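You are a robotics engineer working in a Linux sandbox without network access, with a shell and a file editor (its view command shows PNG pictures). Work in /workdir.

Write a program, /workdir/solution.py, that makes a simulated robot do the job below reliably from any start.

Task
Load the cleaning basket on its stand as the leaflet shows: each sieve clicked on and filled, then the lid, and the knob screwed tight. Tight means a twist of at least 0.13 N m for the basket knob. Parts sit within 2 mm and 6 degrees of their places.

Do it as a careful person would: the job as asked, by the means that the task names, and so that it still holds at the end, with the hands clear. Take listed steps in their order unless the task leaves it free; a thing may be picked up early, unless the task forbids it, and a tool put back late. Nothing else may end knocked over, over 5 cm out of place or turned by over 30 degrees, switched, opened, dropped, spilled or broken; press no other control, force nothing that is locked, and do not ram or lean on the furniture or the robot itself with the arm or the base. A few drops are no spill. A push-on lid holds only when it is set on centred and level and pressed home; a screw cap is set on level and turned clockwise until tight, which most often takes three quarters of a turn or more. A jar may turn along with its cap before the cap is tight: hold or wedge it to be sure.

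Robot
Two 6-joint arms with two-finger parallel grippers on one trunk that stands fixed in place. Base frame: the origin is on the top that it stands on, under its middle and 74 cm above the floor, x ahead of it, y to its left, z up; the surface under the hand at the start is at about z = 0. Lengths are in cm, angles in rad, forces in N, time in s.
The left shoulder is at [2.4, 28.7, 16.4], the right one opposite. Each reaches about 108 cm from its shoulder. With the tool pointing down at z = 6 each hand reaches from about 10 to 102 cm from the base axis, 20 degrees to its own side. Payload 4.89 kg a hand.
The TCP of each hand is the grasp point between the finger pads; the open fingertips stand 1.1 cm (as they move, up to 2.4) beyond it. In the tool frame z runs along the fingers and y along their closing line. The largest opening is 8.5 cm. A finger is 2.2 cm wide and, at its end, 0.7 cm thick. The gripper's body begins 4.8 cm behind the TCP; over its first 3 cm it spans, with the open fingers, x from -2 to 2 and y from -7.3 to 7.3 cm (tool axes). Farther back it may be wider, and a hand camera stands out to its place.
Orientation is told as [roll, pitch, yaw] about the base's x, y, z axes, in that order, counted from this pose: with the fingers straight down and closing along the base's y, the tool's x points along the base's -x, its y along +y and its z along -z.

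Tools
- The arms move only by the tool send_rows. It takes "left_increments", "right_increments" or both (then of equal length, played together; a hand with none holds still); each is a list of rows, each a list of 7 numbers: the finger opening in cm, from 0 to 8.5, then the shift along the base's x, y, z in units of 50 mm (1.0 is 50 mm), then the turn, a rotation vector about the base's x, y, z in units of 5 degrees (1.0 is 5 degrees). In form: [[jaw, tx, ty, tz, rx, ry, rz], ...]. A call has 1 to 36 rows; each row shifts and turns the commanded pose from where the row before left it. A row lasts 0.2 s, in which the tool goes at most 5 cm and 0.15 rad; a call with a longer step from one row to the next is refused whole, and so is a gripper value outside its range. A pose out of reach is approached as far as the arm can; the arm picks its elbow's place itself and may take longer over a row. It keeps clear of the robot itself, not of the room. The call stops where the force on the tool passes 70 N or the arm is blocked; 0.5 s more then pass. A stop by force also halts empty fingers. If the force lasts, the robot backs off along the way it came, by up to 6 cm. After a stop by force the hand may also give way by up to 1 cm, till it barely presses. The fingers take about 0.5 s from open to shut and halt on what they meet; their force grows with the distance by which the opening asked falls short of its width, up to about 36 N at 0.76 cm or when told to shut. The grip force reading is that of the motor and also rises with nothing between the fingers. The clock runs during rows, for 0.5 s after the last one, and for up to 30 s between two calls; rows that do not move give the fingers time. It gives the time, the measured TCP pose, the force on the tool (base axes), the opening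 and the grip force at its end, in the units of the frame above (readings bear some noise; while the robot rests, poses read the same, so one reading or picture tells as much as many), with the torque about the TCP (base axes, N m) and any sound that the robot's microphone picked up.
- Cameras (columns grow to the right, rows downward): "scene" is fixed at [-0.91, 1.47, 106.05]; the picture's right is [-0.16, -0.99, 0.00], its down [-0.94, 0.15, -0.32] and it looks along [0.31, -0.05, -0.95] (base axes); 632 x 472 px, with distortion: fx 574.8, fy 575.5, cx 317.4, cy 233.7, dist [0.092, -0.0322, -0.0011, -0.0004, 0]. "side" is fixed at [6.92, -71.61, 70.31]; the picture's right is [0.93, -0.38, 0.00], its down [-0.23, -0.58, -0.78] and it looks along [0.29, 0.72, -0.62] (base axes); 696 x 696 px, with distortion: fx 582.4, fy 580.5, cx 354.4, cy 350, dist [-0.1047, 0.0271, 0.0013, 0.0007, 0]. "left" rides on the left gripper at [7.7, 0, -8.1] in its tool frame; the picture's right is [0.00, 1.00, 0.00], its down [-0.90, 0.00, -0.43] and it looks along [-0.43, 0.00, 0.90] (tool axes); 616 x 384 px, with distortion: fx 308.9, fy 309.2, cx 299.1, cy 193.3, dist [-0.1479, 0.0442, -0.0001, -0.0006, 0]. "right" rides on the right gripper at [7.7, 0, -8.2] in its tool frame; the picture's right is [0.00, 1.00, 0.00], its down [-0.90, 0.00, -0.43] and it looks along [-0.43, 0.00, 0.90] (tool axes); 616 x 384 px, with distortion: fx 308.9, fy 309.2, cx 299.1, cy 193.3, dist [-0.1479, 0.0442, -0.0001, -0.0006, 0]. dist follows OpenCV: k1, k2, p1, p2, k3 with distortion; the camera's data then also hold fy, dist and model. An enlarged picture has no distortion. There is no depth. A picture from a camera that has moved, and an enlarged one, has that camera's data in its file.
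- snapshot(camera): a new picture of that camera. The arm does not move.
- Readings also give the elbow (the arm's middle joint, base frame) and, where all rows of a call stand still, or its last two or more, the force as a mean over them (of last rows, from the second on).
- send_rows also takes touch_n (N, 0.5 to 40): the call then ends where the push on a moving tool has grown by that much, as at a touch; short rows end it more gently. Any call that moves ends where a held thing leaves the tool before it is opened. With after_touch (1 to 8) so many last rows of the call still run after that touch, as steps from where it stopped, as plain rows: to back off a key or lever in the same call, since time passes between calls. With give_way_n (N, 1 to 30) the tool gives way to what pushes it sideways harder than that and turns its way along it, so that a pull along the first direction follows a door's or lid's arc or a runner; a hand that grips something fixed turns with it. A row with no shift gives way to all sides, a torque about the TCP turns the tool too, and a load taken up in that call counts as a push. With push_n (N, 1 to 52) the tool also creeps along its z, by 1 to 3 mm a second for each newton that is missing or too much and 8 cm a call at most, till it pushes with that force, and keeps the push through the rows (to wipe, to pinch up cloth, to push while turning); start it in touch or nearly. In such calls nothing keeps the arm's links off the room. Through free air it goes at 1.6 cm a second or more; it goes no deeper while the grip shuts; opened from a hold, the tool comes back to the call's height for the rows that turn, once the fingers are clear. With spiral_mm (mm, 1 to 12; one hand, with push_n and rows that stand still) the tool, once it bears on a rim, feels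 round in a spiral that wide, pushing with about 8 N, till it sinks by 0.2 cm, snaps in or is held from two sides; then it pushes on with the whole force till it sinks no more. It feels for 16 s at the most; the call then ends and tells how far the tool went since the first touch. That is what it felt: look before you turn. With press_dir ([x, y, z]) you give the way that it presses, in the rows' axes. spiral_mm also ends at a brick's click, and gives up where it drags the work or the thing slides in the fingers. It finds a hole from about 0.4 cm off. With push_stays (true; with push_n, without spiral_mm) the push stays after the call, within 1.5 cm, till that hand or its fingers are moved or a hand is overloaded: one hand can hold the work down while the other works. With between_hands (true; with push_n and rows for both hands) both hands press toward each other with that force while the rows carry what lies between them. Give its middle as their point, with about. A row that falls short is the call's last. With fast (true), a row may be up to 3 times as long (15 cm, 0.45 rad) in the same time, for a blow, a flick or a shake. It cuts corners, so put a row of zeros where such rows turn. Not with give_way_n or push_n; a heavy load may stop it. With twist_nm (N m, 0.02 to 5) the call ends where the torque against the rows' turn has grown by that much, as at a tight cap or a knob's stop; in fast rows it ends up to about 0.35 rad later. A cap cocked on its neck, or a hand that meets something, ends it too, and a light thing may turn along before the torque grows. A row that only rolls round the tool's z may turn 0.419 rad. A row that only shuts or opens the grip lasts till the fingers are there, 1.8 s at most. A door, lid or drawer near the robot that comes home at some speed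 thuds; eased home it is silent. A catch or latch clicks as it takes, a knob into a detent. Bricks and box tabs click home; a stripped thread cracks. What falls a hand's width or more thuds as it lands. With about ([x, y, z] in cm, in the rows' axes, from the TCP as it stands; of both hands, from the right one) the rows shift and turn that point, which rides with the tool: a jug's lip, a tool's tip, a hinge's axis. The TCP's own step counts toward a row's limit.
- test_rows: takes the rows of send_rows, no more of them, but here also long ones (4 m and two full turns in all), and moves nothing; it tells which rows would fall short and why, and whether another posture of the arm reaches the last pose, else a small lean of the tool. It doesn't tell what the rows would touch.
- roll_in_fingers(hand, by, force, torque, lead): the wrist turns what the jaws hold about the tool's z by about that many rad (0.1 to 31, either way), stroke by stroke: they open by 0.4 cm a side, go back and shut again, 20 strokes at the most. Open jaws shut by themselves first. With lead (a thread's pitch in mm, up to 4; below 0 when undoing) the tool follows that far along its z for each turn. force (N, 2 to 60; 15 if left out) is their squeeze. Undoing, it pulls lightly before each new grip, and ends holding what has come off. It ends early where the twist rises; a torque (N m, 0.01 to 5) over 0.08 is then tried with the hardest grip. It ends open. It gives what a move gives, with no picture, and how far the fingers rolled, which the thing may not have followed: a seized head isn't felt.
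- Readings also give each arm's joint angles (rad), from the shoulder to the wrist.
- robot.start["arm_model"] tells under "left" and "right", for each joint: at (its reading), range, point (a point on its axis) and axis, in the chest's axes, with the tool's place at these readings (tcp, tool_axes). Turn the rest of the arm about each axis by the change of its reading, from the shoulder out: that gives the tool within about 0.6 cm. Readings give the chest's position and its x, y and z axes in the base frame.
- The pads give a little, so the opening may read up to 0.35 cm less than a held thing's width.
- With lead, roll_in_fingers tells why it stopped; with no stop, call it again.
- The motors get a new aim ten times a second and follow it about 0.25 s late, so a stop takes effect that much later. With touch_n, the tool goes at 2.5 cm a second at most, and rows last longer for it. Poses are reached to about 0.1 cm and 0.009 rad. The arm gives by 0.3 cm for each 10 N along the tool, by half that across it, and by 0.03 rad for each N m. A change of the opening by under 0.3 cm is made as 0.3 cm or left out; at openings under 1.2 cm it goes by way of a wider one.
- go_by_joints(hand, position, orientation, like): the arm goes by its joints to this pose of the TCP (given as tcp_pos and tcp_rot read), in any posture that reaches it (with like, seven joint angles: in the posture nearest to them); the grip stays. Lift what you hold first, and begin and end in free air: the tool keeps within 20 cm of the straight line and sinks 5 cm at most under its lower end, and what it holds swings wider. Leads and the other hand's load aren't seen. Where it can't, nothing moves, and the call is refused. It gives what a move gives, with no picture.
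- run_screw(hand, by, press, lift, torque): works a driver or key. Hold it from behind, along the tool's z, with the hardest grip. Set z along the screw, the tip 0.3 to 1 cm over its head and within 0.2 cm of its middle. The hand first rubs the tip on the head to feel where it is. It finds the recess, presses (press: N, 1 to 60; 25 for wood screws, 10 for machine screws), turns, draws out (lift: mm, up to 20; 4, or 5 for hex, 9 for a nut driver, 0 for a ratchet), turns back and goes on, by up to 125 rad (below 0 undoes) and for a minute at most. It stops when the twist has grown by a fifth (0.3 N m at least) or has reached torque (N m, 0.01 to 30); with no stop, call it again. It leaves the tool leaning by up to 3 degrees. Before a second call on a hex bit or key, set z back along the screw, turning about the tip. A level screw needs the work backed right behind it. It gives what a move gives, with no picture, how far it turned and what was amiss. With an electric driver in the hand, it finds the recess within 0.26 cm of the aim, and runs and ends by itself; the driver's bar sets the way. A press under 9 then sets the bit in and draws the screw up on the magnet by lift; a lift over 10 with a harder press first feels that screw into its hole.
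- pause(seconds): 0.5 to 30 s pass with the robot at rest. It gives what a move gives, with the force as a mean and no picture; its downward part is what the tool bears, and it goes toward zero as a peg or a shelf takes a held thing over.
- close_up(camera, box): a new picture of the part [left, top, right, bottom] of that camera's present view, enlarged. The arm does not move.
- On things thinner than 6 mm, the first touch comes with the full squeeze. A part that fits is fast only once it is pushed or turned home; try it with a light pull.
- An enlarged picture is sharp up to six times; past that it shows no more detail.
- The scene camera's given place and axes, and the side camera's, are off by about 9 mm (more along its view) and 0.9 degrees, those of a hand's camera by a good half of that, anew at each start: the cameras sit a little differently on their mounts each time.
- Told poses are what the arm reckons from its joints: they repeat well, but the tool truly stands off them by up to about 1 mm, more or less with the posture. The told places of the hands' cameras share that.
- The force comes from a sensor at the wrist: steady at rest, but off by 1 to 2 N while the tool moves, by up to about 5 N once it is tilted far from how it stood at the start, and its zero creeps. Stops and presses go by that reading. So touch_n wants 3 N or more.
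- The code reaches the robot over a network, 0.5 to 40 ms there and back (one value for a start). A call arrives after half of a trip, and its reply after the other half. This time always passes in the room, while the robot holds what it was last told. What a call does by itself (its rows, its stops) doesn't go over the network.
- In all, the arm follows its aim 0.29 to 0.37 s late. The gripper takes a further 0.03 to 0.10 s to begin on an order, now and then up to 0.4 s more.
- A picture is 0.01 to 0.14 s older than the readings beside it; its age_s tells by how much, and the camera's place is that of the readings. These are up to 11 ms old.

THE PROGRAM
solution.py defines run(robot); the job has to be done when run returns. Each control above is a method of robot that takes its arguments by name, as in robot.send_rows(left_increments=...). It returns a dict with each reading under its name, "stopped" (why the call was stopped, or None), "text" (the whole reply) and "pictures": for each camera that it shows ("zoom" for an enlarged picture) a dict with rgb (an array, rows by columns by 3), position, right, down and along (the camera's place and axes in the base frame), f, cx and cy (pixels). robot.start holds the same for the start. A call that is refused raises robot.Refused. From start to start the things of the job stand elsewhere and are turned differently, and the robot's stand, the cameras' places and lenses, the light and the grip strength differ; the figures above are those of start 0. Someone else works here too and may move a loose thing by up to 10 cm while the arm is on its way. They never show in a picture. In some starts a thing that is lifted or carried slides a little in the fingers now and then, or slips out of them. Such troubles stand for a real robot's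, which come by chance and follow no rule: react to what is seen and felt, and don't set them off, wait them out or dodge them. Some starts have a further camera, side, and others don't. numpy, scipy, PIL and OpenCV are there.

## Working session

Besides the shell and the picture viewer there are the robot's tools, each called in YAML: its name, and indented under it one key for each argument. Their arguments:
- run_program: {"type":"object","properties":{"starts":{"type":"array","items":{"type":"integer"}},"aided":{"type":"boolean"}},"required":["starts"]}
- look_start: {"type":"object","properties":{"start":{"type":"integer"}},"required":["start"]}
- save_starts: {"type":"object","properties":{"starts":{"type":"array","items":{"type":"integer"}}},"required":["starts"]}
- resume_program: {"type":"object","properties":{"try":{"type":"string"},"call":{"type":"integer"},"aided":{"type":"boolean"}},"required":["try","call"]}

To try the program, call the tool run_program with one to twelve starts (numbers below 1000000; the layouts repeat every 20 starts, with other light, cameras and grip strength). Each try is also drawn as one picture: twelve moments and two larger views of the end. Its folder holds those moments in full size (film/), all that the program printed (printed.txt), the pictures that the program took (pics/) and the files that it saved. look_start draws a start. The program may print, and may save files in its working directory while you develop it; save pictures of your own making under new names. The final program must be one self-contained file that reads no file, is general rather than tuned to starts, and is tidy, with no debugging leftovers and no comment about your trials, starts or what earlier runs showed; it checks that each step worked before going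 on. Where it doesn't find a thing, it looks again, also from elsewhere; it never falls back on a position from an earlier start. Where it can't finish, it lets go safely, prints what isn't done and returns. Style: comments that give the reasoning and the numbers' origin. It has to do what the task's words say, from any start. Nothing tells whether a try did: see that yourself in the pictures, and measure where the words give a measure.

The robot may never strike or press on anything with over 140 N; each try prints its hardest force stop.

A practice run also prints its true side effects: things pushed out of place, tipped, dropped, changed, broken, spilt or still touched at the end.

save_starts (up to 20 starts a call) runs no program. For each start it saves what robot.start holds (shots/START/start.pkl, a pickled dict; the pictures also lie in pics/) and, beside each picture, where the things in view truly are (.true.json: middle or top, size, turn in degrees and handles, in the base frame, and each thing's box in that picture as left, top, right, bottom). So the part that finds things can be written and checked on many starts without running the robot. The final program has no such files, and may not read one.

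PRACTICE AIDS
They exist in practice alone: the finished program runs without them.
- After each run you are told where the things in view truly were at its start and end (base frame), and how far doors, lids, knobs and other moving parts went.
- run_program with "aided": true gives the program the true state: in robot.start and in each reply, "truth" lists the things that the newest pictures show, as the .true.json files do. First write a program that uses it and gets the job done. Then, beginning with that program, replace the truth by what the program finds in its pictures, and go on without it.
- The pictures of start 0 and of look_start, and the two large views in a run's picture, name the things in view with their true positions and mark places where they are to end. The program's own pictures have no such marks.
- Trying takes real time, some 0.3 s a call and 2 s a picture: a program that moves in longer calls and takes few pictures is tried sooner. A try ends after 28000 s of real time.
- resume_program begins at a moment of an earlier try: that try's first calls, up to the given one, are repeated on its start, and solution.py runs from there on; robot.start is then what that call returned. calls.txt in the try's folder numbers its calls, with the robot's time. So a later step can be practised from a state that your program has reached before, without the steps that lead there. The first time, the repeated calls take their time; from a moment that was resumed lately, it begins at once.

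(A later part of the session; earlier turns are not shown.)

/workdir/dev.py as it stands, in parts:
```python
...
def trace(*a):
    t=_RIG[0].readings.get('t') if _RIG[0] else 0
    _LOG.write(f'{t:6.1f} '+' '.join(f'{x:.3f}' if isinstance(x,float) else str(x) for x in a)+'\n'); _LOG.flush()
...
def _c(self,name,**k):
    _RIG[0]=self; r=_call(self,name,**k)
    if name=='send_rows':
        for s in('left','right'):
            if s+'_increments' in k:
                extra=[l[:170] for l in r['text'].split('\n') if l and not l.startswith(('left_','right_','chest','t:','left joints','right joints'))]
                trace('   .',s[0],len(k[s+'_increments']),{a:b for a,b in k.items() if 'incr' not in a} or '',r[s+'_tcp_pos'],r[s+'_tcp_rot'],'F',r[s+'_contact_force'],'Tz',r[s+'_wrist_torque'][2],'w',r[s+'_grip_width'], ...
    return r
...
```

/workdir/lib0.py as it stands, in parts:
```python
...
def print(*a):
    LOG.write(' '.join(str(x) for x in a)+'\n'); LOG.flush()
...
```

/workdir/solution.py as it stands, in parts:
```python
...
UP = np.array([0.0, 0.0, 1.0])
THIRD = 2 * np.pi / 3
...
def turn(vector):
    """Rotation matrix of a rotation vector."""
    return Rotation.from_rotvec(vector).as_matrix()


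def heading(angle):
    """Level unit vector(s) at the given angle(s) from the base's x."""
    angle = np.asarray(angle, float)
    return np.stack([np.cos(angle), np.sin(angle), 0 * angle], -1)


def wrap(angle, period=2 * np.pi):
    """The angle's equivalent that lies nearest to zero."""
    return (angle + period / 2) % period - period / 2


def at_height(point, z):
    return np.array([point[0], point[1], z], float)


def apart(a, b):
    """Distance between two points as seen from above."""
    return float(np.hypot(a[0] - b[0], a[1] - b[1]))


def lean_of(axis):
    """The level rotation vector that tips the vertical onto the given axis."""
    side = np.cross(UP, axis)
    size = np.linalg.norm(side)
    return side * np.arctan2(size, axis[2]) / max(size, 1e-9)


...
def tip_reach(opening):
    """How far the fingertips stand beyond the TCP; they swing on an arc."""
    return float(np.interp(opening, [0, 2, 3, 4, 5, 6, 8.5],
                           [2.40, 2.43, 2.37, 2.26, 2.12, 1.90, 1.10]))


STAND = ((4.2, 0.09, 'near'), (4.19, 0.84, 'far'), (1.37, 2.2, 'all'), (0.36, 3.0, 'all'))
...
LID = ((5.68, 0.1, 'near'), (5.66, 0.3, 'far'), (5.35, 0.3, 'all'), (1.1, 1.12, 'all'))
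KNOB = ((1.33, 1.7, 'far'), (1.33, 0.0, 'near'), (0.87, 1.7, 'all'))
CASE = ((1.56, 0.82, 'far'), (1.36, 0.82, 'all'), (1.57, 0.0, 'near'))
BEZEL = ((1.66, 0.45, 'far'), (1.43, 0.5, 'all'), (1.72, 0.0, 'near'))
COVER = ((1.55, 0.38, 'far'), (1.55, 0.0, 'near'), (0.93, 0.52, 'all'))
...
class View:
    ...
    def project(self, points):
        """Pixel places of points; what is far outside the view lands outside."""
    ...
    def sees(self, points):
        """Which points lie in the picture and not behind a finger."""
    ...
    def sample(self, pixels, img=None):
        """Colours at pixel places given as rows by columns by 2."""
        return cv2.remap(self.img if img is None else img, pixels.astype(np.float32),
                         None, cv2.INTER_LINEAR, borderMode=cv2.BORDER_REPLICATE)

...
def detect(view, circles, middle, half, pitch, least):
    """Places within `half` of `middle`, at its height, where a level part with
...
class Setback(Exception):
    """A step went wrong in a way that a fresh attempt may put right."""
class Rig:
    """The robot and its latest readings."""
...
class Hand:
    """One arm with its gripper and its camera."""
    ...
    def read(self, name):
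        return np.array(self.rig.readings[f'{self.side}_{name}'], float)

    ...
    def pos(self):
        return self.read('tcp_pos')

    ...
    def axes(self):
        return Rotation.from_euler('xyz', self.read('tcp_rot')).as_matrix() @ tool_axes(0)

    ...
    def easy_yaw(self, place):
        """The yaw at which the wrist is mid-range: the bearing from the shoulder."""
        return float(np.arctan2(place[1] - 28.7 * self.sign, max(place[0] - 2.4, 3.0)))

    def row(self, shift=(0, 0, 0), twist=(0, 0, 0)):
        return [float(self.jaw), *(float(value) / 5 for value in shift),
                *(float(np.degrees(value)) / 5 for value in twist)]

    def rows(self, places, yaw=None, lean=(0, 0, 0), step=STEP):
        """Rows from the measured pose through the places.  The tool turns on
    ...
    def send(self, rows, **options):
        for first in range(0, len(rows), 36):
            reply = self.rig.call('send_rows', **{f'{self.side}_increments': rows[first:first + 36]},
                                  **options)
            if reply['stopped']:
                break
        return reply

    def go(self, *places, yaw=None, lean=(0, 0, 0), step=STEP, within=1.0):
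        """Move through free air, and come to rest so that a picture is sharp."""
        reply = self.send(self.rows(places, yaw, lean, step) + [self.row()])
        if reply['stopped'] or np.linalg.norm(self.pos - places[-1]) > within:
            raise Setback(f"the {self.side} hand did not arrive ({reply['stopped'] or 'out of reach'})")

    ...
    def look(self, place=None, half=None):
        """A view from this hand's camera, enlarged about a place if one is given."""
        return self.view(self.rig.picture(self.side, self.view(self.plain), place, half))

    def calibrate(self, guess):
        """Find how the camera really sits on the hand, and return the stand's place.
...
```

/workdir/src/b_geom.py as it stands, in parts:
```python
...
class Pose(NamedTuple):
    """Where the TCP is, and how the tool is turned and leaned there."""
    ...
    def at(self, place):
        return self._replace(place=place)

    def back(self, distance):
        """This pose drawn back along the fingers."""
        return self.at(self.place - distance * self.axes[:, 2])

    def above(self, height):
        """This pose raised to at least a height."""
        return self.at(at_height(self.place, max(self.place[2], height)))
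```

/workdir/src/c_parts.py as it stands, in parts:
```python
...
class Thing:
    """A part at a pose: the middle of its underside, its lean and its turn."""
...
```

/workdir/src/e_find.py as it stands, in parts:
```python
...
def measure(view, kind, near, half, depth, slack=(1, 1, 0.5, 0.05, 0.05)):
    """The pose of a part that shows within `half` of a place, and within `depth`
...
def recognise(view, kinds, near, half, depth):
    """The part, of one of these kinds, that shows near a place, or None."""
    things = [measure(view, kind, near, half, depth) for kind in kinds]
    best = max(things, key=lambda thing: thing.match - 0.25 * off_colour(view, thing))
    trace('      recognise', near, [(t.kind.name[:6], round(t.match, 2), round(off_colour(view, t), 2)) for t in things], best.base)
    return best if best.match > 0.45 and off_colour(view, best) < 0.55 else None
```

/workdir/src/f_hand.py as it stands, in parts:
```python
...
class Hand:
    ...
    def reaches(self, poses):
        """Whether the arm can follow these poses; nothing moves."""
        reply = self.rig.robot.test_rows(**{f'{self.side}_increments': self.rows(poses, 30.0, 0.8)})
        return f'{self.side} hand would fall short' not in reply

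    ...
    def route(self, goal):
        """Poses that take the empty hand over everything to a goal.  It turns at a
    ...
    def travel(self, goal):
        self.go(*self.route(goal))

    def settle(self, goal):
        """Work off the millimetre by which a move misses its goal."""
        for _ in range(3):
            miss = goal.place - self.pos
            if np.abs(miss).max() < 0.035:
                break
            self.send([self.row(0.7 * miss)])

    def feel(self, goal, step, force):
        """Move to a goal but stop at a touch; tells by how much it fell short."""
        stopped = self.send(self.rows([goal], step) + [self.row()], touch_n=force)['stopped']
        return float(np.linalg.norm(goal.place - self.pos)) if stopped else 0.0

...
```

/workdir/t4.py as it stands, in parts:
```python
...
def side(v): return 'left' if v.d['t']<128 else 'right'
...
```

View /workdir/v/a.png

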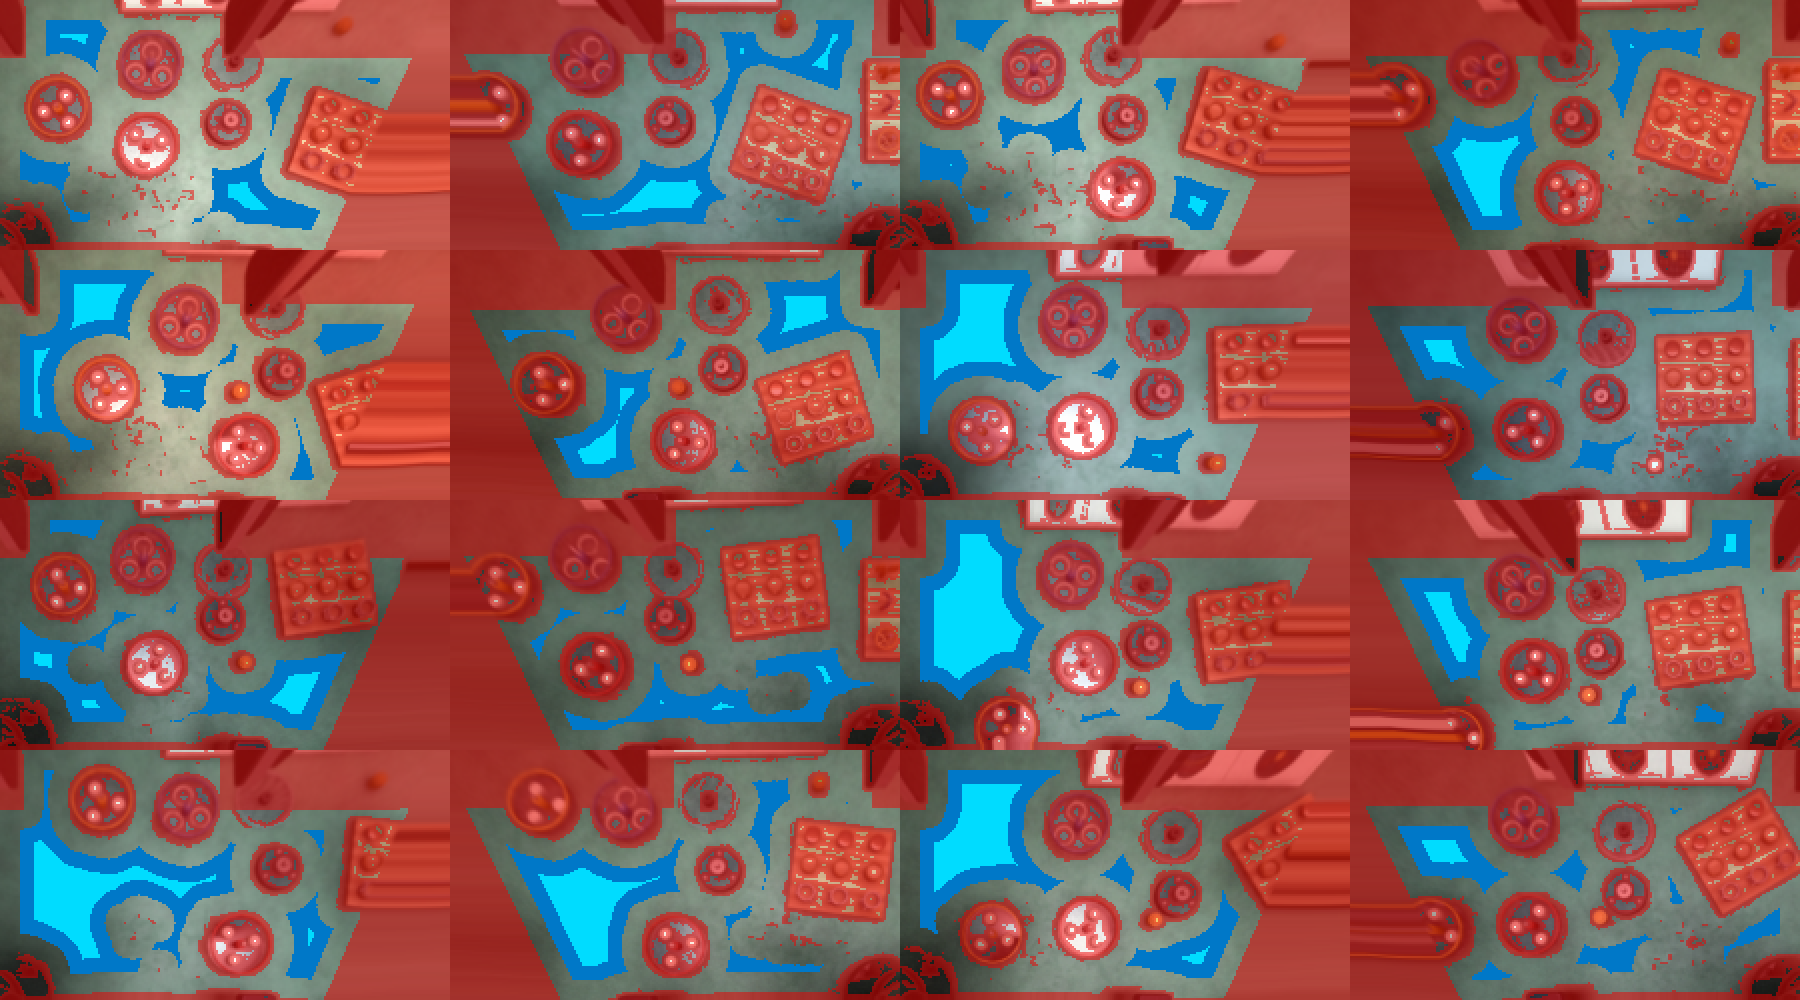

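```bash
cd /workdir; cat > src/g_bench.py <<'E'


# --------------------------------------------------------------------- bench

class Bench:
    """What is known of the table: its loose parts, its bare ground, and the basket."""

    CELL = 0.4
    # The stretch of table that the two arms can work on.
    GRID = np.stack([*np.meshgrid(np.arange(5, 55, CELL), np.arange(-45, 45, CELL), indexing='ij'),
                     np.zeros((125, 225))], -1)

    def __init__(self):
        self.loose = []
        self.bare = np.zeros(self.GRID.shape[:2], bool)
        self.basket = []  # the stand, then all that is on it

    @property
    def stand(self):
        return self.basket[0].base

    @property
    def top(self):
        return max(thing.base[2] + thing.kind.height for thing in self.basket)

    def under(self, thing, margin):
        """The cells that a thing covers."""
        return np.linalg.norm((self.GRID - thing.base)[..., :2], axis=-1) < thing.kind.radius + margin

    def note(self, thing):
        """Take in a part that was seen; it replaces what was thought to lie there."""
        self.loose = [known for known in self.loose if apart(known.base, thing.base) > 1.5] + [thing]

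    def forget(self, thing):
        self.loose = [known for known in self.loose if known is not thing]

    def survey(self, hand):
        """Note the parts and the bare ground that a hand sees from where it is."""
        wide = hand.look()
        flat = wide.sample(wide.project(self.GRID), cv2.GaussianBlur(wide.img, (0, 0), 0.8))
        # The table's own mottling stays under 17 levels from cell to cell.
        smooth = cv2.morphologyEx(flat, cv2.MORPH_GRADIENT, np.ones((3, 3))).max(-1) < 17
        self.bare = np.where(wide.sees(self.GRID), smooth, self.bare)
        middle = at_height(hand.pos + [8, 0, 0], 0)
        # Small parts lie on the table or on the posts of a board, 1.6 cm up.
        for kinds, height, depth in ((DISCS, 0.3, 0.5), (SMALL, 0.9, 1.1)):
            spots = [found for kind in kinds if kind is not YELLOW
                     for found in detect(wide, kind.circles, middle + height * UP, 30, 0.15, 0.24)]
            done = [thing.base for thing in self.loose]
            for _, spot in sorted(spots, key=lambda found: -found[0]):
                if any(apart(spot, place) < 1.6 for place in done) or any(
                        apart(spot, thing.base) < 5.4 for thing in self.loose + self.basket
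                        if thing.kind.radius > 4):
                    continue
                done.append(spot)
                thing = recognise(hand.look(spot + UP, kinds[0].radius + 1.3), kinds, spot, 1.2, depth)
                if thing and apart(thing.base, self.stand) > 5:
                    self.note(thing)
                    done.append(thing.base)
        trace('survey', hand.side, [(t.kind.name, t.base.round(1).tolist()) for t in self.loose])

    def free_spots(self, thing):
        """Places on the table with room for a part and the fingers, nearest first."""
        bare = self.bare.copy()
        for other in self.loose + self.basket:
            bare &= ~self.under(other, 0.5)
        room = distance_transform_edt(np.pad(bare, 1))[1:-1, 1:-1] * self.CELL
        spots = self.GRID[::4, ::4][room[::4, ::4] > max(thing.kind.radius + 0.8, 3.6)]
        # The hand needs 13 cm from the basket's axis, whichever way it is turned.
        return sorted((spot for spot in spots if apart(spot, self.stand) > 13.5),
                      key=lambda spot: apart(spot, thing.base))

    def clearance(self, pose, opening, wanted):
        """The least gap between the hand at a pose and all but the wanted part."""
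        posts = []  # upright cylinders: x, y, radius, top
        for thing in self.loose + self.basket:
            (x, y, z), kind = thing.base, thing.kind
            if thing is wanted:
                continue
            if kind in (RED, YELLOW, BLUE):
                posts += [(x + dx, y + dy, 0.4, z + 2.1) for dx, dy, _ in 5.3 * heading(np.arange(48) * np.pi / 24)]
                posts.append((x, y, 0.84, z + kind.height))
            elif kind in (STAND, LID):
                posts += [(x, y, kind.radius, z + (1.0 if kind is STAND else 0.3)), (x, y, 1.3, z + kind.height)]
            else:
                posts.append((x, y, kind.radius, z + kind.height))
        half, reach = opening / 2, tip_reach(opening)
        # The hand as balls in the tool frame: tips, fingers, links, body, camera.
        balls = np.array([(x, side * y, z, radius) for side in (1, -1) for x, y, z, radius in (
            (0.7, half + 0.35, reach - 0.4, 0.45), (-0.7, half + 0.35, reach - 0.4, 0.45),
            (0, half + 0.7, 0.3, 1.1), (0, half + 1.7, -2.2, 1.8), (0, 4.8, -6.3, 2.4),
            (0, 0, -8.5, 3.9), (0, 0, -13, 4.2), (8.3, 0, -10, 3.2))])
        middles, posts = pose.place + balls[:, :3] @ pose.axes.T, np.array(posts)
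        aside = np.linalg.norm(middles[:, None, :2] - posts[:, :2], axis=-1) - posts[:, 2]
        over = middles[:, None, 2] - posts[:, 3]
        return float((np.hypot(np.maximum(aside, 0), np.maximum(over, 0)) - balls[:, 3:]).min())
E
cat > src/h_grip.py <<'E'


# --------------------------------------------------------------------- grips

class Grip(NamedTuple):
    """One way to take a part."""
    yaw: float
    pitch: float  # lean about the closing line, the camera's side up
    width: float

    @property
    def opening(self):
        return self.width + 0.95

    def pose(self, thing):
        """The tool's pose for this grip."""
        tipped = thing.lean if thing.tilt > 0.06 else LEVEL  # less is the measure's own error
        pose = Pose(LEVEL, self.yaw, tipped + self.pitch * heading(self.yaw + np.pi / 2))
        # A leaning pad holds near its low corner, which then reaches little deeper.
        reach = tip_reach(self.width)
        tips = pose.axes @ [-0.7 * (self.pitch > 0), 0, reach]
        place = thing.base + turn(tipped) @ UP * thing.kind.tips - tips
        lowest = min((pose.axes @ [x, y, reach])[2] for x in (-1.1, 1.1) for y in (-self.width / 2, self.width / 2))
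        return pose.at(place).above(0.03 - lowest)  # and no corner goes into the table

    def serves(self, kind):
        """Whether the part can go straight into the basket in this grip."""
        return self.pitch == 0 and self.width == kind.width


def grips_for(thing):
    """All the grips that suit a part.  Near its own shoulder an arm can only reach
    the table with the tool leaning, and only at some yaws."""
    kind = thing.kind
    ways = [(yaw, kind.width) for yaw in np.arange(-2.4, 2.5, 0.3)]
    if kind is CASE:
        # Between its lugs the pads fit on its 3.1 cm ring within 0.35 rad of square.
        ways = [(thing.bearing + half_turns * np.pi + off, width) for half_turns in range(-3, 2)
                for off, width in ((np.pi / 2, kind.width), (0, 3.1), (-0.25, 3.1), (0.25, 3.1))]
    return [Grip(yaw, pitch, width) for yaw, width in ways if abs(yaw) < 2.5 for pitch in (0, 0.25, 0.45, 0.6)]


def bring(hand, thing, place, yaw, bearing=None):
    """The pose near a yaw that has the held part level at a place, and at a bearing
    if one is given; and the part as it will then be."""
    pose = hand.pose
    spin = yaw - pose.yaw
    if bearing is not None:
        spin += wrap(bearing - thing.bearing - spin, 2 * np.pi / thing.kind.folds)
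    change = turn(spin * UP) @ turn(-thing.lean if thing.tilt > 0.04 else LEVEL)
    lean = lean_of(change @ -hand.axes[:, 2])
    return (Pose(place + change @ (pose.place - thing.base), pose.yaw + spin,
                 lean if np.linalg.norm(lean) > 0.02 else LEVEL),
            Thing(thing.kind, place, LEVEL, thing.bearing + spin))
E
cat > src/i_job.py <<'E'


# ----------------------------------------------------------------------- job

class Seat(NamedTuple):
    """Where a part goes in the basket."""
    offset: np.ndarray    # of its underside from the foot of the stand
    bearing: float        # how it is turned there; None for a plain round part
    yaw: float            # of the tool
    entry: float          # height, over the seat, of the pin, peg or ring that takes it
    slack: float          # how far over the seat it may be let go


class Unfinished(Exception):
    """A step failed in every attempt."""


class Job:
    HOVER = 6.0   # the hand looks from this far back, where the camera has the part in full view
    ATTEMPTS = 8

    def __init__(self, robot):
        self.rig = Rig(robot)
        self.left, self.right = Hand(self.rig, 'left'), Hand(self.rig, 'right')
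        self.bench = Bench()
        self.busy = [self.left, self.right]  # hands that are not parked
        self.held = None                     # the part in the fingers, as last known
        self.looks = 0                       # attempts at the present step so far

    # ---- keeping order

    def park(self, hand):
        hand.travel(Pose(np.array([36.0, 34.0 * hand.sign, 28.0])))
        self.busy.remove(hand)

    def use(self, hand):
        """One hand works at a time; the other waits at its side of the table."""
        for other in [other for other in self.busy if other is not hand]:
            self.park(other)
        self.busy = [hand]
        return hand

    def persist(self, what, step, *arguments):
        """Repeat a step until it has worked."""
        for self.looks in range(self.ATTEMPTS):
            try:
                trace('STEP', what, self.looks)
                return step(*arguments)
            except (Setback, self.rig.robot.Refused) as trouble:
                print(f'{what}: {trouble}')
                trace('SETBACK', what, trouble)
                self.let_go()
        raise Unfinished(what)

    def let_go(self):
        """Put down what is still held, and lift the hand clear."""
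        for hand in self.busy:
            try:
                if self.held and hand.width > self.held.kind.width / 2:
                    self.set_aside(hand)
            except (Setback, self.rig.robot.Refused) as trouble:
                print(f'putting down the {self.held.kind.name}: {trouble}')
            self.held = None
            hand.grip(max(hand.jaw, min(hand.width + 0.6, 8.5)))
            hand.send(hand.rows([hand.pose.above(hand.CRUISE)]) + [hand.row()])

    # ---- looking

    def overview(self, hand, number=0):
        """Go to one of the places from which this hand's camera covers its side."""
        x, y, yaw = ((20, 20, 0), (30, 8, 0.5), (30, 32, 0), (22, 8, -0.5))[number % 4]
        self.use(hand).jaw = 8.5
        hand.travel(Pose(np.array([x, y * hand.sign, 36.0]), yaw * hand.sign))

    def find_stand(self, hand):
        if self.bench.basket:
            self.use(hand).calibrate(self.bench.stand)
            return
        self.overview(hand, self.looks)
        spots = detect(hand.look(), STAND.circles, np.array([28.0, 0, 0]), 24, 0.15, 0.2)
        if not spots:
            raise Setback('no stand in sight')
        # Where the best match has failed twice, the next best gets its turn.
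        bearing = hand.calibrate(spots[self.looks // 2 % len(spots)][1])
        self.bench.basket.append(Thing(STAND, hand.stand, LEVEL, bearing))

    def survey(self, hand, number=0):
        self.overview(hand, number)
        self.bench.survey(hand)

    def find(self, kind):
        """A loose part of this kind.  If none is known, both hands look round."""
        hands = [self.left, self.right] if kind in DISCS else [self.right, self.left]
        for number in range(9):
            things = [thing for thing in self.bench.loose if thing.kind is kind]
            if things:
                # One that gave trouble is left for later, if there is another.
                things.sort(key=lambda thing: apart(thing.base, self.bench.stand))
                return things[self.looks // 2 % len(things)]
            if number < 8:
                self.survey(hands[number % 2], number // 2)
        raise Unfinished(f'finding the {kind.name}')

    # ---- taking

    def plan(self, thing):
        """The hand and the grip with which to take a part."""
        # With no yaw the camera is on the robot's side, away from the leaflet;
        # after a failure other yaws give other sights and footholds.
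        wish = (0, 0, 0.9, -0.9)[self.looks % 4]
        costs = []
        for grip in grips_for(thing):
            gap = self.bench.clearance(grip.pose(thing), grip.opening, thing)
            if gap > 0:
                costs.append((0.3 * abs(grip.yaw - wish) + 2 * max(0, 1.0 - gap) + grip.pitch
                              + 3 * (not grip.serves(thing.kind)), grip))
        hands = [self.left, self.right]
        for hand in hands if thing.base[1] > self.bench.stand[1] / 2 else hands[::-1]:
            self.use(hand)
            for _, grip in sorted(costs):
                pose = grip.pose(thing)
                hand.jaw = grip.opening
                # Tried 0.7 cm deeper than needed, so that a closer look can't spoil it.
                if hand.reaches(hand.route(pose.back(self.HOVER)) + [pose.back(-0.7)]):
                    trace('plan', hand.side, grip, thing.base, 'gap', self.bench.clearance(pose, grip.opening, thing))
                    return hand, grip
        self.bench.forget(thing)
        raise Setback(f'no grip reaches the {thing.kind.name}')

    def take(self, thing):
        """Grip a loose part; returns the hand and its grip."""
        kind, bench = thing.kind, self.bench
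        hand, grip = self.plan(thing)
        hand.travel(grip.pose(thing).back(self.HOVER))
        # It may have been moved while the arm was on its way.
        bench.forget(thing)
        seen = recognise(hand.look(thing.base + UP, kind.radius + 1.8), DISCS if kind in DISCS else SMALL,
                         thing.base, 1.6, 0.8)
        if seen:
            bench.note(seen)
        spin = wrap(seen.bearing - thing.bearing, np.pi) if seen and kind is CASE else 0
        if not seen or seen.kind is not kind or apart(seen.base, thing.base) > 1.2 or abs(spin) > 0.3:
            raise Setback(f'the {kind.name} is not where it was')
        grip = grip._replace(yaw=grip.yaw + spin)
        pose = grip.pose(seen)
        trace('seen', kind.name, seen.base, seen.lean, seen.bearing, seen.match)
        hand.go(pose.back(kind.height - kind.tips + 1.2))
        short = hand.feel(pose.back(0.5), 0.4, 5)
        short = short + 0.5 if short else hand.feel(pose, 0.12, 5)
        if short > 0.3:
            raise Setback(f'the fingers met something above the {kind.name}')
        hand.settle(pose.back(short + 0.05) if short else pose)
        bench.forget(seen)
        last = measure(hand.look(seen.base + UP / 2, kind.radius + 0.8), kind, seen.base, 0.6, 0.2)
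        trace('last', last.base - seen.base, last.lean, last.match)
        if last.match < 0.35 or apart(last.base, seen.base) > 0.35:
            raise Setback(f'the {kind.name} is not between the fingers')
        hand.grip(0)
        if abs(hand.width - grip.width) > 0.25:
            raise Setback(f'the fingers closed to {hand.width:.1f} cm on the {kind.name}')
        if seen.base[2] < 0.4:
            bench.bare |= bench.under(seen, 1.2)
        self.held = seen
        return hand, grip

    def fetch(self, kind):
        """Get a part into a grip that serves, moving it into the open first if need be."""
        for _ in range(3):
            hand, grip = self.take(self.find(kind))
            if grip.serves(kind):
                return hand
            self.bench.loose.sort(key=lambda thing: thing is not self.set_aside(hand))
        raise Setback(f'no good grip on the {kind.name}')

    # ---- carrying

    def shift(self, hand, *places, yaw=None, bearing=None):
        """Carry the held part through places.  It is levelled and turned on the
        last leg if a yaw is given."""
        poses = [hand.pose.at(hand.pos + place - self.held.base) for place in places]
        moved = replace(self.held, base=places[-1])
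        if yaw is not None:
            poses[-1], moved = bring(hand, self.held, places[-1], yaw, bearing)
        before = hand.pos
        try:
            hand.go(*poses, step=3.0)
        except Setback:
            self.held = replace(self.held, base=self.held.base + hand.pos - before)
            raise
        self.held = moved

    def lift_off(self, height):
        """Places through which the held part gets up to a height.  From under the
        basket's overhang it is drawn out sideways first."""
        base, stand = self.held.base, self.bench.stand
        distance, needed = apart(base, stand), RED.radius + self.held.kind.radius + 0.5
        if len(self.bench.basket) > 1 and base[2] < 2 and distance < needed:
            out = at_height(stand + (base - stand) * needed / distance, base[2] + 0.4)
            return [base + 0.4 * UP, out, at_height(out, height)]
        return [at_height(base, max(height, base[2] + 1))]

    def in_fingers(self, hand):
        """Measure the held part anew, as it may have slid."""
        kind, guess = self.held.kind, self.held
        if hand.width < kind.width / 2:
            raise Setback(f'the {kind.name} slipped out')
        view = hand.look(guess.base + UP / 2, kind.radius + 1.3)
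        seen = measure(view, kind, guess.base, 0.9, 0.7, (1, 1, 1, 0.2, 0.2))
        trace('in_fingers', kind.name, seen.base - guess.base, seen.lean, wrap(seen.bearing - guess.bearing, 2 * np.pi / kind.folds), seen.match, hand.width)
        if seen.match < 0.35:
            raise Setback(f'the {kind.name} does not sit as it should in the fingers')
        self.held = seen

    def lower(self, hand, place, entry, slack, yaw, bearing=None):
        """Let the held part down onto a seat, feeling the last of the way."""
        start, _ = bring(hand, self.held, place + (entry + 0.3) * UP, yaw, bearing)
        before = hand.pos - self.held.base
        short = hand.feel(start, 0.4, 5)
        if not short:
            hand.settle(start)
            # It is pressed 0.1 cm past its seat, which the arm's give takes up.
            short = hand.feel(start.at(start.place - (entry + 0.4) * UP), 0.12, 6) - 0.1
        else:
            short += entry + 0.3
        trace('lowered', self.held.kind.name, 'short', short, hand.read('contact_force'))
        self.held = Thing(self.held.kind, place + max(short, 0) * UP, LEVEL,
                          self.held.bearing if bearing is None else bearing)
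        return short < slack

    def release(self, hand):
        """Open only a little, so as not to touch what is round it, and draw back."""
        thing, self.held = self.held, None
        hand.grip(hand.width + 0.5)
        hand.go(hand.pose.back(self.HOVER))
        return thing

    def set_aside(self, hand):
        """Put the held part on a free spot of the table where an upright hand can take it."""
        low = max(5.0, self.bench.top + 0.6 if apart(self.held.base, self.bench.stand) < 6 else 0)
        self.shift(hand, *self.lift_off(low))
        tried = []
        for spot in self.bench.free_spots(self.held):
            if any(apart(spot, place) < 3 for place in tried):
                continue
            tried.append(spot)
            yaw = hand.pose.yaw
            there, _ = bring(hand, self.held, spot, yaw)
            upright = Pose(spot + 1.7 * UP)
            if not hand.reaches([there.above(hand.pos[2]), there.back(-0.7), there.back(self.HOVER),
                                 upright.back(self.HOVER), upright]):
                continue
            trace('spot', spot)
            height = max(self.held.base[2], self.passing_height(spot))
            self.shift(hand, at_height(self.held.base, height), at_height(spot, height), yaw=yaw)
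            if self.lower(hand, spot, 0.4, 0.6, yaw):
                thing = replace(self.release(hand), base=spot)
                self.bench.note(thing)
                return thing
            self.shift(hand, at_height(spot, height))
        raise Setback('no free spot on the table')

    def passing_height(self, goal):
        """How high the held part has to be on the straight way to a goal."""
        way = np.linspace(self.held.base, goal, 30)
        gap = min(apart(place, self.bench.stand) for place in way) - self.held.kind.radius
        return max(5.0, self.bench.top + 0.6) if gap < RED.radius + 1.5 else 5.0

    def put(self, hand, seat):
        """Carry the held part to the basket and lower it onto its seat."""
        kind, place = self.held.kind, hand.stand + seat.offset
        # It travels low, just over the other parts, and rises beside the basket.
        high = self.bench.top + 0.8
        way = self.lift_off(5.0 if apart(self.held.base, place) > 7 else high)
        distance, beside = apart(way[-1], hand.stand), RED.radius + kind.radius + 2.5
        if distance > beside:
            way.append(at_height(hand.stand + (way[-1] - hand.stand) * beside / distance, way[-1][2]))
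        way.append(at_height(way[-1], max(high, way[-1][2])))
        self.shift(hand, *way, at_height(place, high), yaw=seat.yaw, bearing=seat.bearing)
        for _ in range(3):
            self.in_fingers(hand)
            if self.lower(hand, place, seat.entry, seat.slack, hand.pose.yaw, seat.bearing):
                return
            self.shift(hand, at_height(place, high))
        raise Setback(f'the {kind.name} would not go onto its seat')

    # ---- the steps

    def inspect(self, hand, kind, seat):
        """The part as it lies at its seat, or None if it isn't there."""
        place = hand.stand + seat.offset
        hand.jaw = 6.0
        for yaw in (seat.yaw, seat.yaw + 1.0):
            pose = Pose(place + 9 * UP, yaw)
            hand.go(pose) if apart(hand.pos, place) < 1 else hand.travel(pose)
            thing = measure(hand.look(place + UP / 2, kind.radius + 1.5), kind, place + 0.3 * UP, 1.2, 0.6,
                            (1, 1, 1, 0.2, 0.2))
            trace('inspect', kind.name, thing.base - place, thing.lean, thing.match,
                  seat.bearing is not None and np.degrees(wrap(thing.bearing - seat.bearing, 2 * np.pi / kind.folds)))
            if thing.match > 0.45:
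                return thing
        return None

    def seated(self, hand, kind, seat):
        """Whether the part sits within the task's 2 mm and 6 degrees, less a margin."""
        thing = self.inspect(hand, kind, seat)
        if thing is None:
            return False
        turned = 0 if seat.bearing is None else wrap(thing.bearing - seat.bearing, 2 * np.pi / kind.folds)
        off = thing.base - hand.stand - seat.offset
        if np.hypot(*off[:2]) < 0.2 and abs(off[2]) < 0.27 and max(thing.tilt, abs(turned)) < 0.09:
            self.bench.basket.append(thing)
            return True
        self.bench.note(thing)
        return False

    def load(self, kind, seat):
        if self.looks and self.seated(self.busy[0], kind, seat):
            return
        hand = self.fetch(kind)
        self.put(hand, seat)
        self.release(hand)
        if not self.seated(hand, kind, seat):
            raise Setback('it is not on its seat')

    def click(self, seat):
        """Press the top sieve home, with the fingers on its hub either side of its pin."""
        hand = self.busy[0]
        shoulder = Pose(hand.stand + seat.offset + (2.45 + tip_reach(1.25)) * UP, hand.pose.yaw)
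        if 'snap' not in self.rig.heard:
            hand.jaw = 2.6
            hand.go(shoulder.back(2.2))
            hand.grip(1.25)
            hand.go(shoulder.back(0.3))
            hand.settle(shoulder.back(0.3))
            hand.feel(shoulder.back(-0.4), 0.1, 4)
            # Push fits take up to 30 N.
            hand.send([hand.row()] * 10, push_n=min(35 + 5 * self.looks, 50))
            hand.jaw = 2.6
            hand.go(shoulder.back(4.0))
        if 'snap' not in self.rig.heard:
            raise Setback('no click was heard')
        self.bench.basket.pop()
        if not self.seated(hand, self.top_kind, seat):
            raise Setback('it is not on its seat')

    def screw(self, hand):
        """Turn the held knob down its thread until it is tight."""
        step, pitch = 0.4, 0.095
        hand.send([hand.row()] * 3, push_n=4)
        self.held = None
        middle = hand.easy_yaw(hand.stand)
        for _ in range(14):
            zero = float(hand.read('wrist_torque')[2])
            # One short, quick step to a call: under a slow twist the sieves creep round.
            while hand.pose.yaw - step > middle - 2.7:
                hand.send([hand.row(-pitch * step / (2 * np.pi) * UP, -step * UP)])
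                twist = float(hand.read('wrist_torque')[2]) - zero
                trace('twist', twist, zero)
                if twist > 0.17:
                    return
            hand.grip(KNOB.width + 0.8)
            deep = Pose(hand.stand + 12.75 * UP, hand.pose.yaw)
            hand.go(deep)
            hand.send([hand.row(twist=step * UP)] * int((middle + 2.7 - deep.yaw) / step) + [hand.row()])
            hand.settle(deep)
            hand.grip(0)
            if abs(hand.width - KNOB.width) > 0.25:
                raise Setback('the knob is not on its stud')
        raise Setback('the knob does not get tight')

    def close(self, start, home):
        hand = self.fetch(KNOB)
        self.put(hand, start)
        self.screw(hand)
        self.release(hand)
        if not self.seated(hand, KNOB, home):
            raise Setback('it is not down on the lid')

    def make_room(self):
        """Move small parts off from where the basket will leave no room for a hand."""
        for thing in list(self.bench.loose):
            if thing.kind in SMALL and apart(thing.base, self.bench.stand) < 11.5:
                self.set_aside(self.take(thing)[0])

    def work(self):
        for hand in (self.left, self.right):
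            self.persist('finding the stand', self.find_stand, hand)
            self.persist('looking round', self.survey, hand)
        self.persist('making room', self.make_room)
        screws = self.bench.basket[0].bearing
        for level, (sieve, part, floor, entry, slack) in enumerate(
                ((RED, CASE, 0.25, 1.15, 0.5), (YELLOW, BEZEL, 0.25, 0.95, 0.5), (BLUE, COVER, 0.3, 0.4, 0.65))):
            seat = Seat((2.2 + 2.3 * level) * UP, screws + 0.017 * (level + 1), 0.0, 0.85, 0.45)
            self.rig.heard, self.top_kind = '', sieve
            self.persist(f'setting on the {sieve.name}', self.load, sieve, seat)
            self.persist(f'clicking on the {sieve.name}', self.click, seat)
            first = self.bench.basket[-1].bearing
            for angle in first + THIRD * np.arange(3):
                offset = seat.offset + SEAT_RADIUS * heading(angle) + floor * UP
                self.persist(f'putting in a {part.name}', self.load, part,
                             Seat(offset, angle + np.pi / 2 if part.marks else None, wrap(angle, np.pi), entry, slack))
        self.persist('setting on the lid', self.load, LID, Seat(9.1 * UP, None, 0.0, 2.1, 0.5))
        self.persist('screwing on the knob', self.close, Seat(10.7 * UP, None, 0.0, 0.5, 0.25),
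                     Seat(10.2 * UP, None, 0.0, 0.0, 0.0))


def run(robot):
    job = Job(robot)
    try:
        job.work()
        print('The basket is loaded and its knob is tight.')
    except Unfinished as step:
        print(f'Not done: {step}, and the steps after it.')
    for hand in list(job.busy):
        try:
            job.park(hand)
        except (Setback, robot.Refused) as trouble:
            print(f'The {hand.side} hand is not parked: {trouble}')
E
python - <<'E'
s=open('/workdir/src/i_job.py').read()
s=s.replace('''        for _ in range(3):
            hand, grip = self.take(self.find(kind))
            if grip.serves(kind):
                return hand
            self.bench.loose.sort(key=lambda thing: thing is not self.set_aside(hand))
''','''        thing = self.find(kind)
        for _ in range(2):
            hand, grip = self.take(thing)
            if grip.serves(kind):
                return hand
            thing = self.set_aside(hand)
''')
open('/workdir/src/i_job.py','w').write(s)
E
cat > build.sh <<'E'
#!/bin/bash
# dev build: sources + logging hooks
cd /workdir; cat src/[a-y]_*.py dev.py > solution.py; python -m pyflakes solution.py 2>/dev/null | head; python -c "import ast;ast.parse(open('solution.py').read())"; wc -l solution.py
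E
chmod +x build.sh; ./build.sh
```

```text
1187 solution.py
```

run_program:
  starts: [0,2,3,4]
  aided: true

```text
start 0: the program ran to its end; ended at 739 s after 525 calls; force stops 0; side effects: none; picture: runs/018_start0/film.png
truly, at the start (base frame, cm): empty steel case middle [22.8, -15.6, 2.0], turned -130.0 degrees; empty steel case middle [20.7, -21.5, 2.0], turned -105.0 degrees; empty steel case middle [18.6, -27.3, 2.0], turned -80.0 degrees; gold bezel middle [28.1, -17.5, 1.8], turned -130.0 degrees; gold bezel middle [26.0, -23.4, 1.8], turned -105.0 degrees; gold bezel middle [23.9, -29.2, 1.8], turned -80.0 degrees; copper case cover middle [33.3, -19.4, 1.8], turned -130.0 degrees; copper case cover middle [31.3, -25.2, 1.8], turned -105.0 degrees; copper case cover middle [29.2, -31.1, 1.8], turned -80.0 degrees; gauze lid middle [43.0, -1.5, 0.6], turned -111.0 degrees; red rimmed sieve middle [25.9, 15.9, 1.6], turned 77.0 degrees; yellow rimmed sieve middle [32.9, 33.2, 1.6], turned 126.0 degrees; blue rimmed sieve middle [41.7, 15.3, 2.2], turned -97.0 degrees; basket knob middle [49.4, -22.4, 0.9], turned 55.0 degrees; winding key middle [38.9, -41.2, 2.3], turned -90.0 degrees; ratchet wheel middle [38.9, -47.8, 1.2], turned -90.0 degrees
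truly, at the end (base frame, cm): empty steel case middle [33.6, 0.1, 2.9], turned -92.0 degrees; empty steel case middle [28.8, 2.7, 2.9], turned -145.0 degrees; empty steel case middle [29.0, -2.8, 2.9], turned -34.0 degrees; gold bezel middle [33.6, 0.1, 5.0], turned -128.0 degrees; gold bezel middle [28.8, 2.6, 5.0], turned -163.0 degrees; gold bezel middle [29.1, -2.7, 5.0], turned -68.0 degrees; copper case cover middle [33.6, 0.1, 7.4], turned -125.0 degrees; copper case cover middle [28.8, 2.6, 7.4], turned -161.0 degrees; copper case cover middle [28.6, 2.6, 7.8], turned -171.0 degrees; gauze lid middle [43.0, -1.5, 0.6], turned -111.0 degrees; red rimmed sieve middle [30.5, 0.0, 3.8], turned 31.0 degrees; yellow rimmed sieve middle [30.5, 0.0, 6.1], turned 151.0 degrees; blue rimmed sieve middle [30.5, 0.0, 9.0], turned -87.0 degrees; basket knob middle [49.4, -22.4, 0.9], turned 55.0 degrees; pallet anchor middle [32.5, -40.8, 2.7], turned -90.0 degrees; winding key middle [38.9, -41.2, 2.3], turned -90.0 degrees
clicking on the red sieve: the left hand did not arrive (out of reach)
putting in a steel case: it is not on its seat
clicking on the yellow sieve: the left hand did not arrive (out of reach)
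putting in a gold bezel: the right hand did not arrive (stopped in row 11 (right hand): the held thing left the tool; the commanded pose is now the measured one)
clicking on the blue sieve: the left hand did not arrive (out of reach)
putting in a copper cover: it is not on its seat
putting in a copper cover: the copper cover is not where it was
putting in a copper cover: it is not on its seat
putting in a copper cover: the fingers closed to 0.0 cm on the copper cover
putting in a copper cover: no grip reaches the copper cover
putting in a copper cover: no grip reaches the copper cover
putting in a copper cover: no grip reaches the copper cover
putting in a copper cover: no grip reaches the copper cover
Not done: putting in a copper cover, and the steps after it.

start 2: the program ran to its end; ended at 724 s after 503 calls; force stops 0; side effects: none; picture: runs/018_start2/film.png
truly, at the start (base frame, cm): empty steel case middle [30.3, -15.2, 2.0], turned -102.0 degrees; empty steel case middle [31.2, -21.3, 2.0], turned -77.0 degrees; empty steel case middle [32.0, -27.5, 2.0], turned -52.0 degrees; gold bezel middle [35.9, -14.4, 1.8], turned -102.0 degrees; gold bezel middle [36.7, -20.6, 1.8], turned -77.0 degrees; gold bezel middle [37.6, -26.7, 1.8], turned -52.0 degrees; copper case cover middle [41.4, -13.7, 1.8], turned -102.0 degrees; copper case cover middle [42.3, -19.8, 1.8], turned -77.0 degrees; copper case cover middle [43.1, -25.9, 1.8], turned -52.0 degrees; gauze lid middle [40.4, -0.6, 0.6], turned 34.0 degrees; red rimmed sieve middle [21.3, 13.7, 1.6], turned -109.0 degrees; yellow rimmed sieve middle [36.5, 31.4, 1.6], turned 59.0 degrees; blue rimmed sieve middle [41.9, 15.8, 2.2], turned -91.0 degrees; basket knob middle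 [21.6, -4.2, 0.9], turned -96.0 degrees; basket leaflet middle [62.5, -4.3, 13.3], turned -87.0 degrees; winding key middle [38.9, -41.2, 2.3], turned -90.0 degrees
truly, at the end (base frame, cm): empty steel case middle [33.6, 0.1, 2.9], turned -92.0 degrees; empty steel case middle [28.9, 2.7, 2.9], turned -151.0 degrees; empty steel case middle [28.9, -2.6, 2.9], turned -27.0 degrees; gold bezel middle [33.6, 0.1, 5.0], turned -100.0 degrees; gold bezel middle [28.8, 2.6, 5.0], turned -136.0 degrees; gold bezel middle [29.0, -2.7, 5.0], turned 10.0 degrees; copper case cover middle [33.6, 0.1, 7.4], turned -99.0 degrees; copper case cover middle [28.9, 2.7, 7.4], turned -135.0 degrees; copper case cover middle [29.0, -2.8, 7.4], turned 8.0 degrees; gauze lid middle [40.4, -0.6, 0.6], turned 34.0 degrees; red rimmed sieve middle [30.5, 0.0, 3.8], turned -89.0 degrees; yellow rimmed sieve middle [30.5, 0.0, 6.1], turned 32.0 degrees; blue rimmed sieve middle [30.5, 0.0, 9.0], turned -88.0 degrees; basket knob middle [17.9, -5.1, 0.9], turned -96.0 degrees; pallet anchor middle [32.5, -40.7, 2.7], turned -90.0 degrees; winding key middle [38.9, -41.2, 2.3], turned -90.0 degrees
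clicking on the red sieve: the left hand did not arrive (out of reach)
putting in a steel case: it is not on its seat
putting in a steel case: the steel case is not where it was
putting in a steel case: no grip reaches the steel case
clicking on the yellow sieve: the left hand did not arrive (out of reach)
putting in a gold bezel: the gold bezel is not where it was
putting in a gold bezel: the gold bezel is not where it was
clicking on the blue sieve: the left hand did not arrive (out of reach)
putting in a copper cover: it is not on its seat
putting in a copper cover: no grip reaches the copper cover
putting in a copper cover: no grip reaches the copper cover
putting in a copper cover: no grip reaches the copper cover
putting in a copper cover: no grip reaches the copper cover
putting in a copper cover: no grip reaches the copper cover
putting in a copper cover: no grip reaches the copper cover
putting in a copper cover: no grip reaches the copper cover
Not done: putting in a copper cover, and the steps after it.

start 3: the program ran to its end; ended at 771 s after 570 calls; force stops 0; side effects: none; picture: runs/018_start3/film.png
truly, at the start (base frame, cm): empty steel case middle [21.7, -19.8, 2.0], turned -101.0 degrees; empty steel case middle [22.6, -25.9, 2.0], turned -76.0 degrees; empty steel case middle [23.5, -32.0, 2.0], turned -51.0 degrees; gold bezel middle [27.2, -18.9, 1.8], turned -101.0 degrees; gold bezel middle [28.2, -25.1, 1.8], turned -76.0 degrees; gold bezel middle [29.1, -31.2, 1.8], turned -51.0 degrees; copper case cover middle [32.8, -18.1, 1.8], turned -101.0 degrees; copper case cover middle [33.7, -24.2, 1.8], turned -76.0 degrees; copper case cover middle [34.6, -30.4, 1.8], turned -51.0 degrees; gauze lid middle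 [37.5, -4.4, 0.6], turned -90.0 degrees; red rimmed sieve middle [21.8, 7.5, 1.6], turned -95.0 degrees; yellow rimmed sieve middle [9.1, 22.7, 1.6], turned 178.0 degrees; blue rimmed sieve middle [38.7, 10.4, 2.2], turned -171.0 degrees; basket knob middle [17.0, -3.2, 0.9], turned -150.0 degrees; basket leaflet middle [58.5, -2.1, 13.3], turned -90.0 degrees; winding key middle [33.9, -46.2, 2.3], turned -90.0 degrees
truly, at the end (base frame, cm): empty steel case middle [28.6, -5.0, 2.9], turned -92.0 degrees; empty steel case middle [23.9, -2.3, 2.9], turned -151.0 degrees; empty steel case middle [23.9, -7.8, 2.9], turned -30.0 degrees; gold bezel middle [28.6, -4.9, 5.0], turned -100.0 degrees; gold bezel middle [23.9, -2.4, 5.0], turned -117.0 degrees; gold bezel middle [24.1, -7.8, 5.0], turned 11.0 degrees; copper case cover middle [28.5, -4.8, 7.4], turned -98.0 degrees; copper case cover middle [23.8, -2.4, 7.4], turned -135.0 degrees; copper case cover middle [24.1, -7.8, 7.4], turned 11.0 degrees; gauze lid middle [37.5, -4.4, 0.6], turned -90.0 degrees; red rimmed sieve middle [25.5, -5.0, 3.8], turned -89.0 degrees; yellow rimmed sieve middle [25.5, -5.0, 6.1], turned 152.0 degrees; blue rimmed sieve middle [25.5, -5.0, 9.0], turned 153.0 degrees; basket knob middle [11.4, -3.4, 0.9], turned -150.0 degrees; winding key middle [33.9, -46.2, 2.3], turned -90.0 degrees; pallet anchor middle [27.5, -45.7, 2.7], turned -90.0 degrees
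clicking on the red sieve: the left hand did not arrive (out of reach)
clicking on the yellow sieve: the left hand did not arrive (out of reach)
clicking on the blue sieve: the left hand did not arrive (out of reach)
putting in a copper cover: it is not on its seat
putting in a copper cover: no grip reaches the copper cover
putting in a copper cover: it is not on its seat
putting in a copper cover: the copper cover is not where it was
putting in a copper cover: the copper cover is not where it was
putting in a copper cover: the copper cover is not where it was
putting in a copper cover: the copper cover is not where it was
putting in a copper cover: the copper cover is not where it was
putting in a copper cover: no grip reaches the copper cover
Not done: putting in a copper cover, and the steps after it.

start 4: the program ran to its end; ended at 669 s after 418 calls; force stops 0; side effects: none; picture: runs/018_start4/film.png
truly, at the start (base frame, cm): empty steel case middle [30.7, -16.0, 2.0], turned -117.0 degrees; empty steel case middle [29.9, -22.2, 2.0], turned -92.0 degrees; empty steel case middle [29.2, -28.3, 2.0], turned -67.0 degrees; gold bezel middle [36.2, -16.7, 1.8], turned -117.0 degrees; gold bezel middle [35.5, -22.8, 1.8], turned -92.0 degrees; gold bezel middle [34.8, -29.0, 1.8], turned -67.0 degrees; copper case cover middle [41.8, -17.3, 1.8], turned -117.0 degrees; copper case cover middle [41.1, -23.5, 1.8], turned -92.0 degrees; copper case cover middle [40.3, -29.6, 1.8], turned -67.0 degrees; gauze lid middle [43.3, 6.5, 0.6], turned -175.0 degrees; red rimmed sieve middle [28.2, 14.3, 1.6], turned 158.0 degrees; yellow rimmed sieve middle [30.4, 35.1, 1.6], turned -96.0 degrees; blue rimmed sieve middle [43.9, 20.4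, 2.2], turned 90.0 degrees; basket knob middle [7.4, -17.5, 0.9], turned 53.0 degrees; basket leaflet middle [63.4, -1.9, 13.3], turned -90.0 degrees; winding key middle [38.9, -41.2, 2.3], turned -90.0 degrees
truly, at the end (base frame, cm): empty steel case middle [33.6, 0.1, 2.9], turned -87.0 degrees; empty steel case middle [28.9, 2.6, 2.9], turned -149.0 degrees; empty steel case middle [29.0, -2.8, 2.9], turned -32.0 degrees; gold bezel middle [33.7, 0.1, 5.0], turned -115.0 degrees; gold bezel middle [28.8, 2.7, 5.0], turned -150.0 degrees; gold bezel middle [29.0, -2.8, 5.0], turned -5.0 degrees; copper case cover middle [33.5, 0.1, 7.4], turned -114.0 degrees; copper case cover middle [28.8, 2.6, 7.4], turned -149.0 degrees; copper case cover middle [29.0, -2.8, 7.4], turned -3.0 degrees; gauze lid middle [43.3, 6.5, 0.6], turned -175.0 degrees; red rimmed sieve middle [30.5, 0.0, 3.8], turned 152.0 degrees; yellow rimmed sieve middle [30.5, 0.0, 6.1], turned -88.0 degrees; blue rimmed sieve middle [30.5, 0.0, 9.0], turned 33.0 degrees; basket knob middle [7.4, -17.5, 0.9], turned 53.0 degrees; pallet anchor middle [32.5, -40.8, 2.7], turned -90.0 degrees; winding key middle [38.9, -41.2, 2.3], turned -90.0 degrees
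clicking on the red sieve: the left hand did not arrive (out of reach)
clicking on the yellow sieve: the left hand did not arrive (out of reach)
clicking on the blue sieve: the left hand did not arrive (out of reach)
putting in a copper cover: it is not on its seat
putting in a copper cover: the copper cover is not where it was
putting in a copper cover: the copper cover is not where it was
putting in a copper cover: the copper cover is not where it was
putting in a copper cover: the copper cover is not where it was
putting in a copper cover: the copper cover is not where it was
putting in a copper cover: the copper cover is not where it was
putting in a copper cover: the copper cover is not where it was
Not done: putting in a copper cover, and the steps after it.
```

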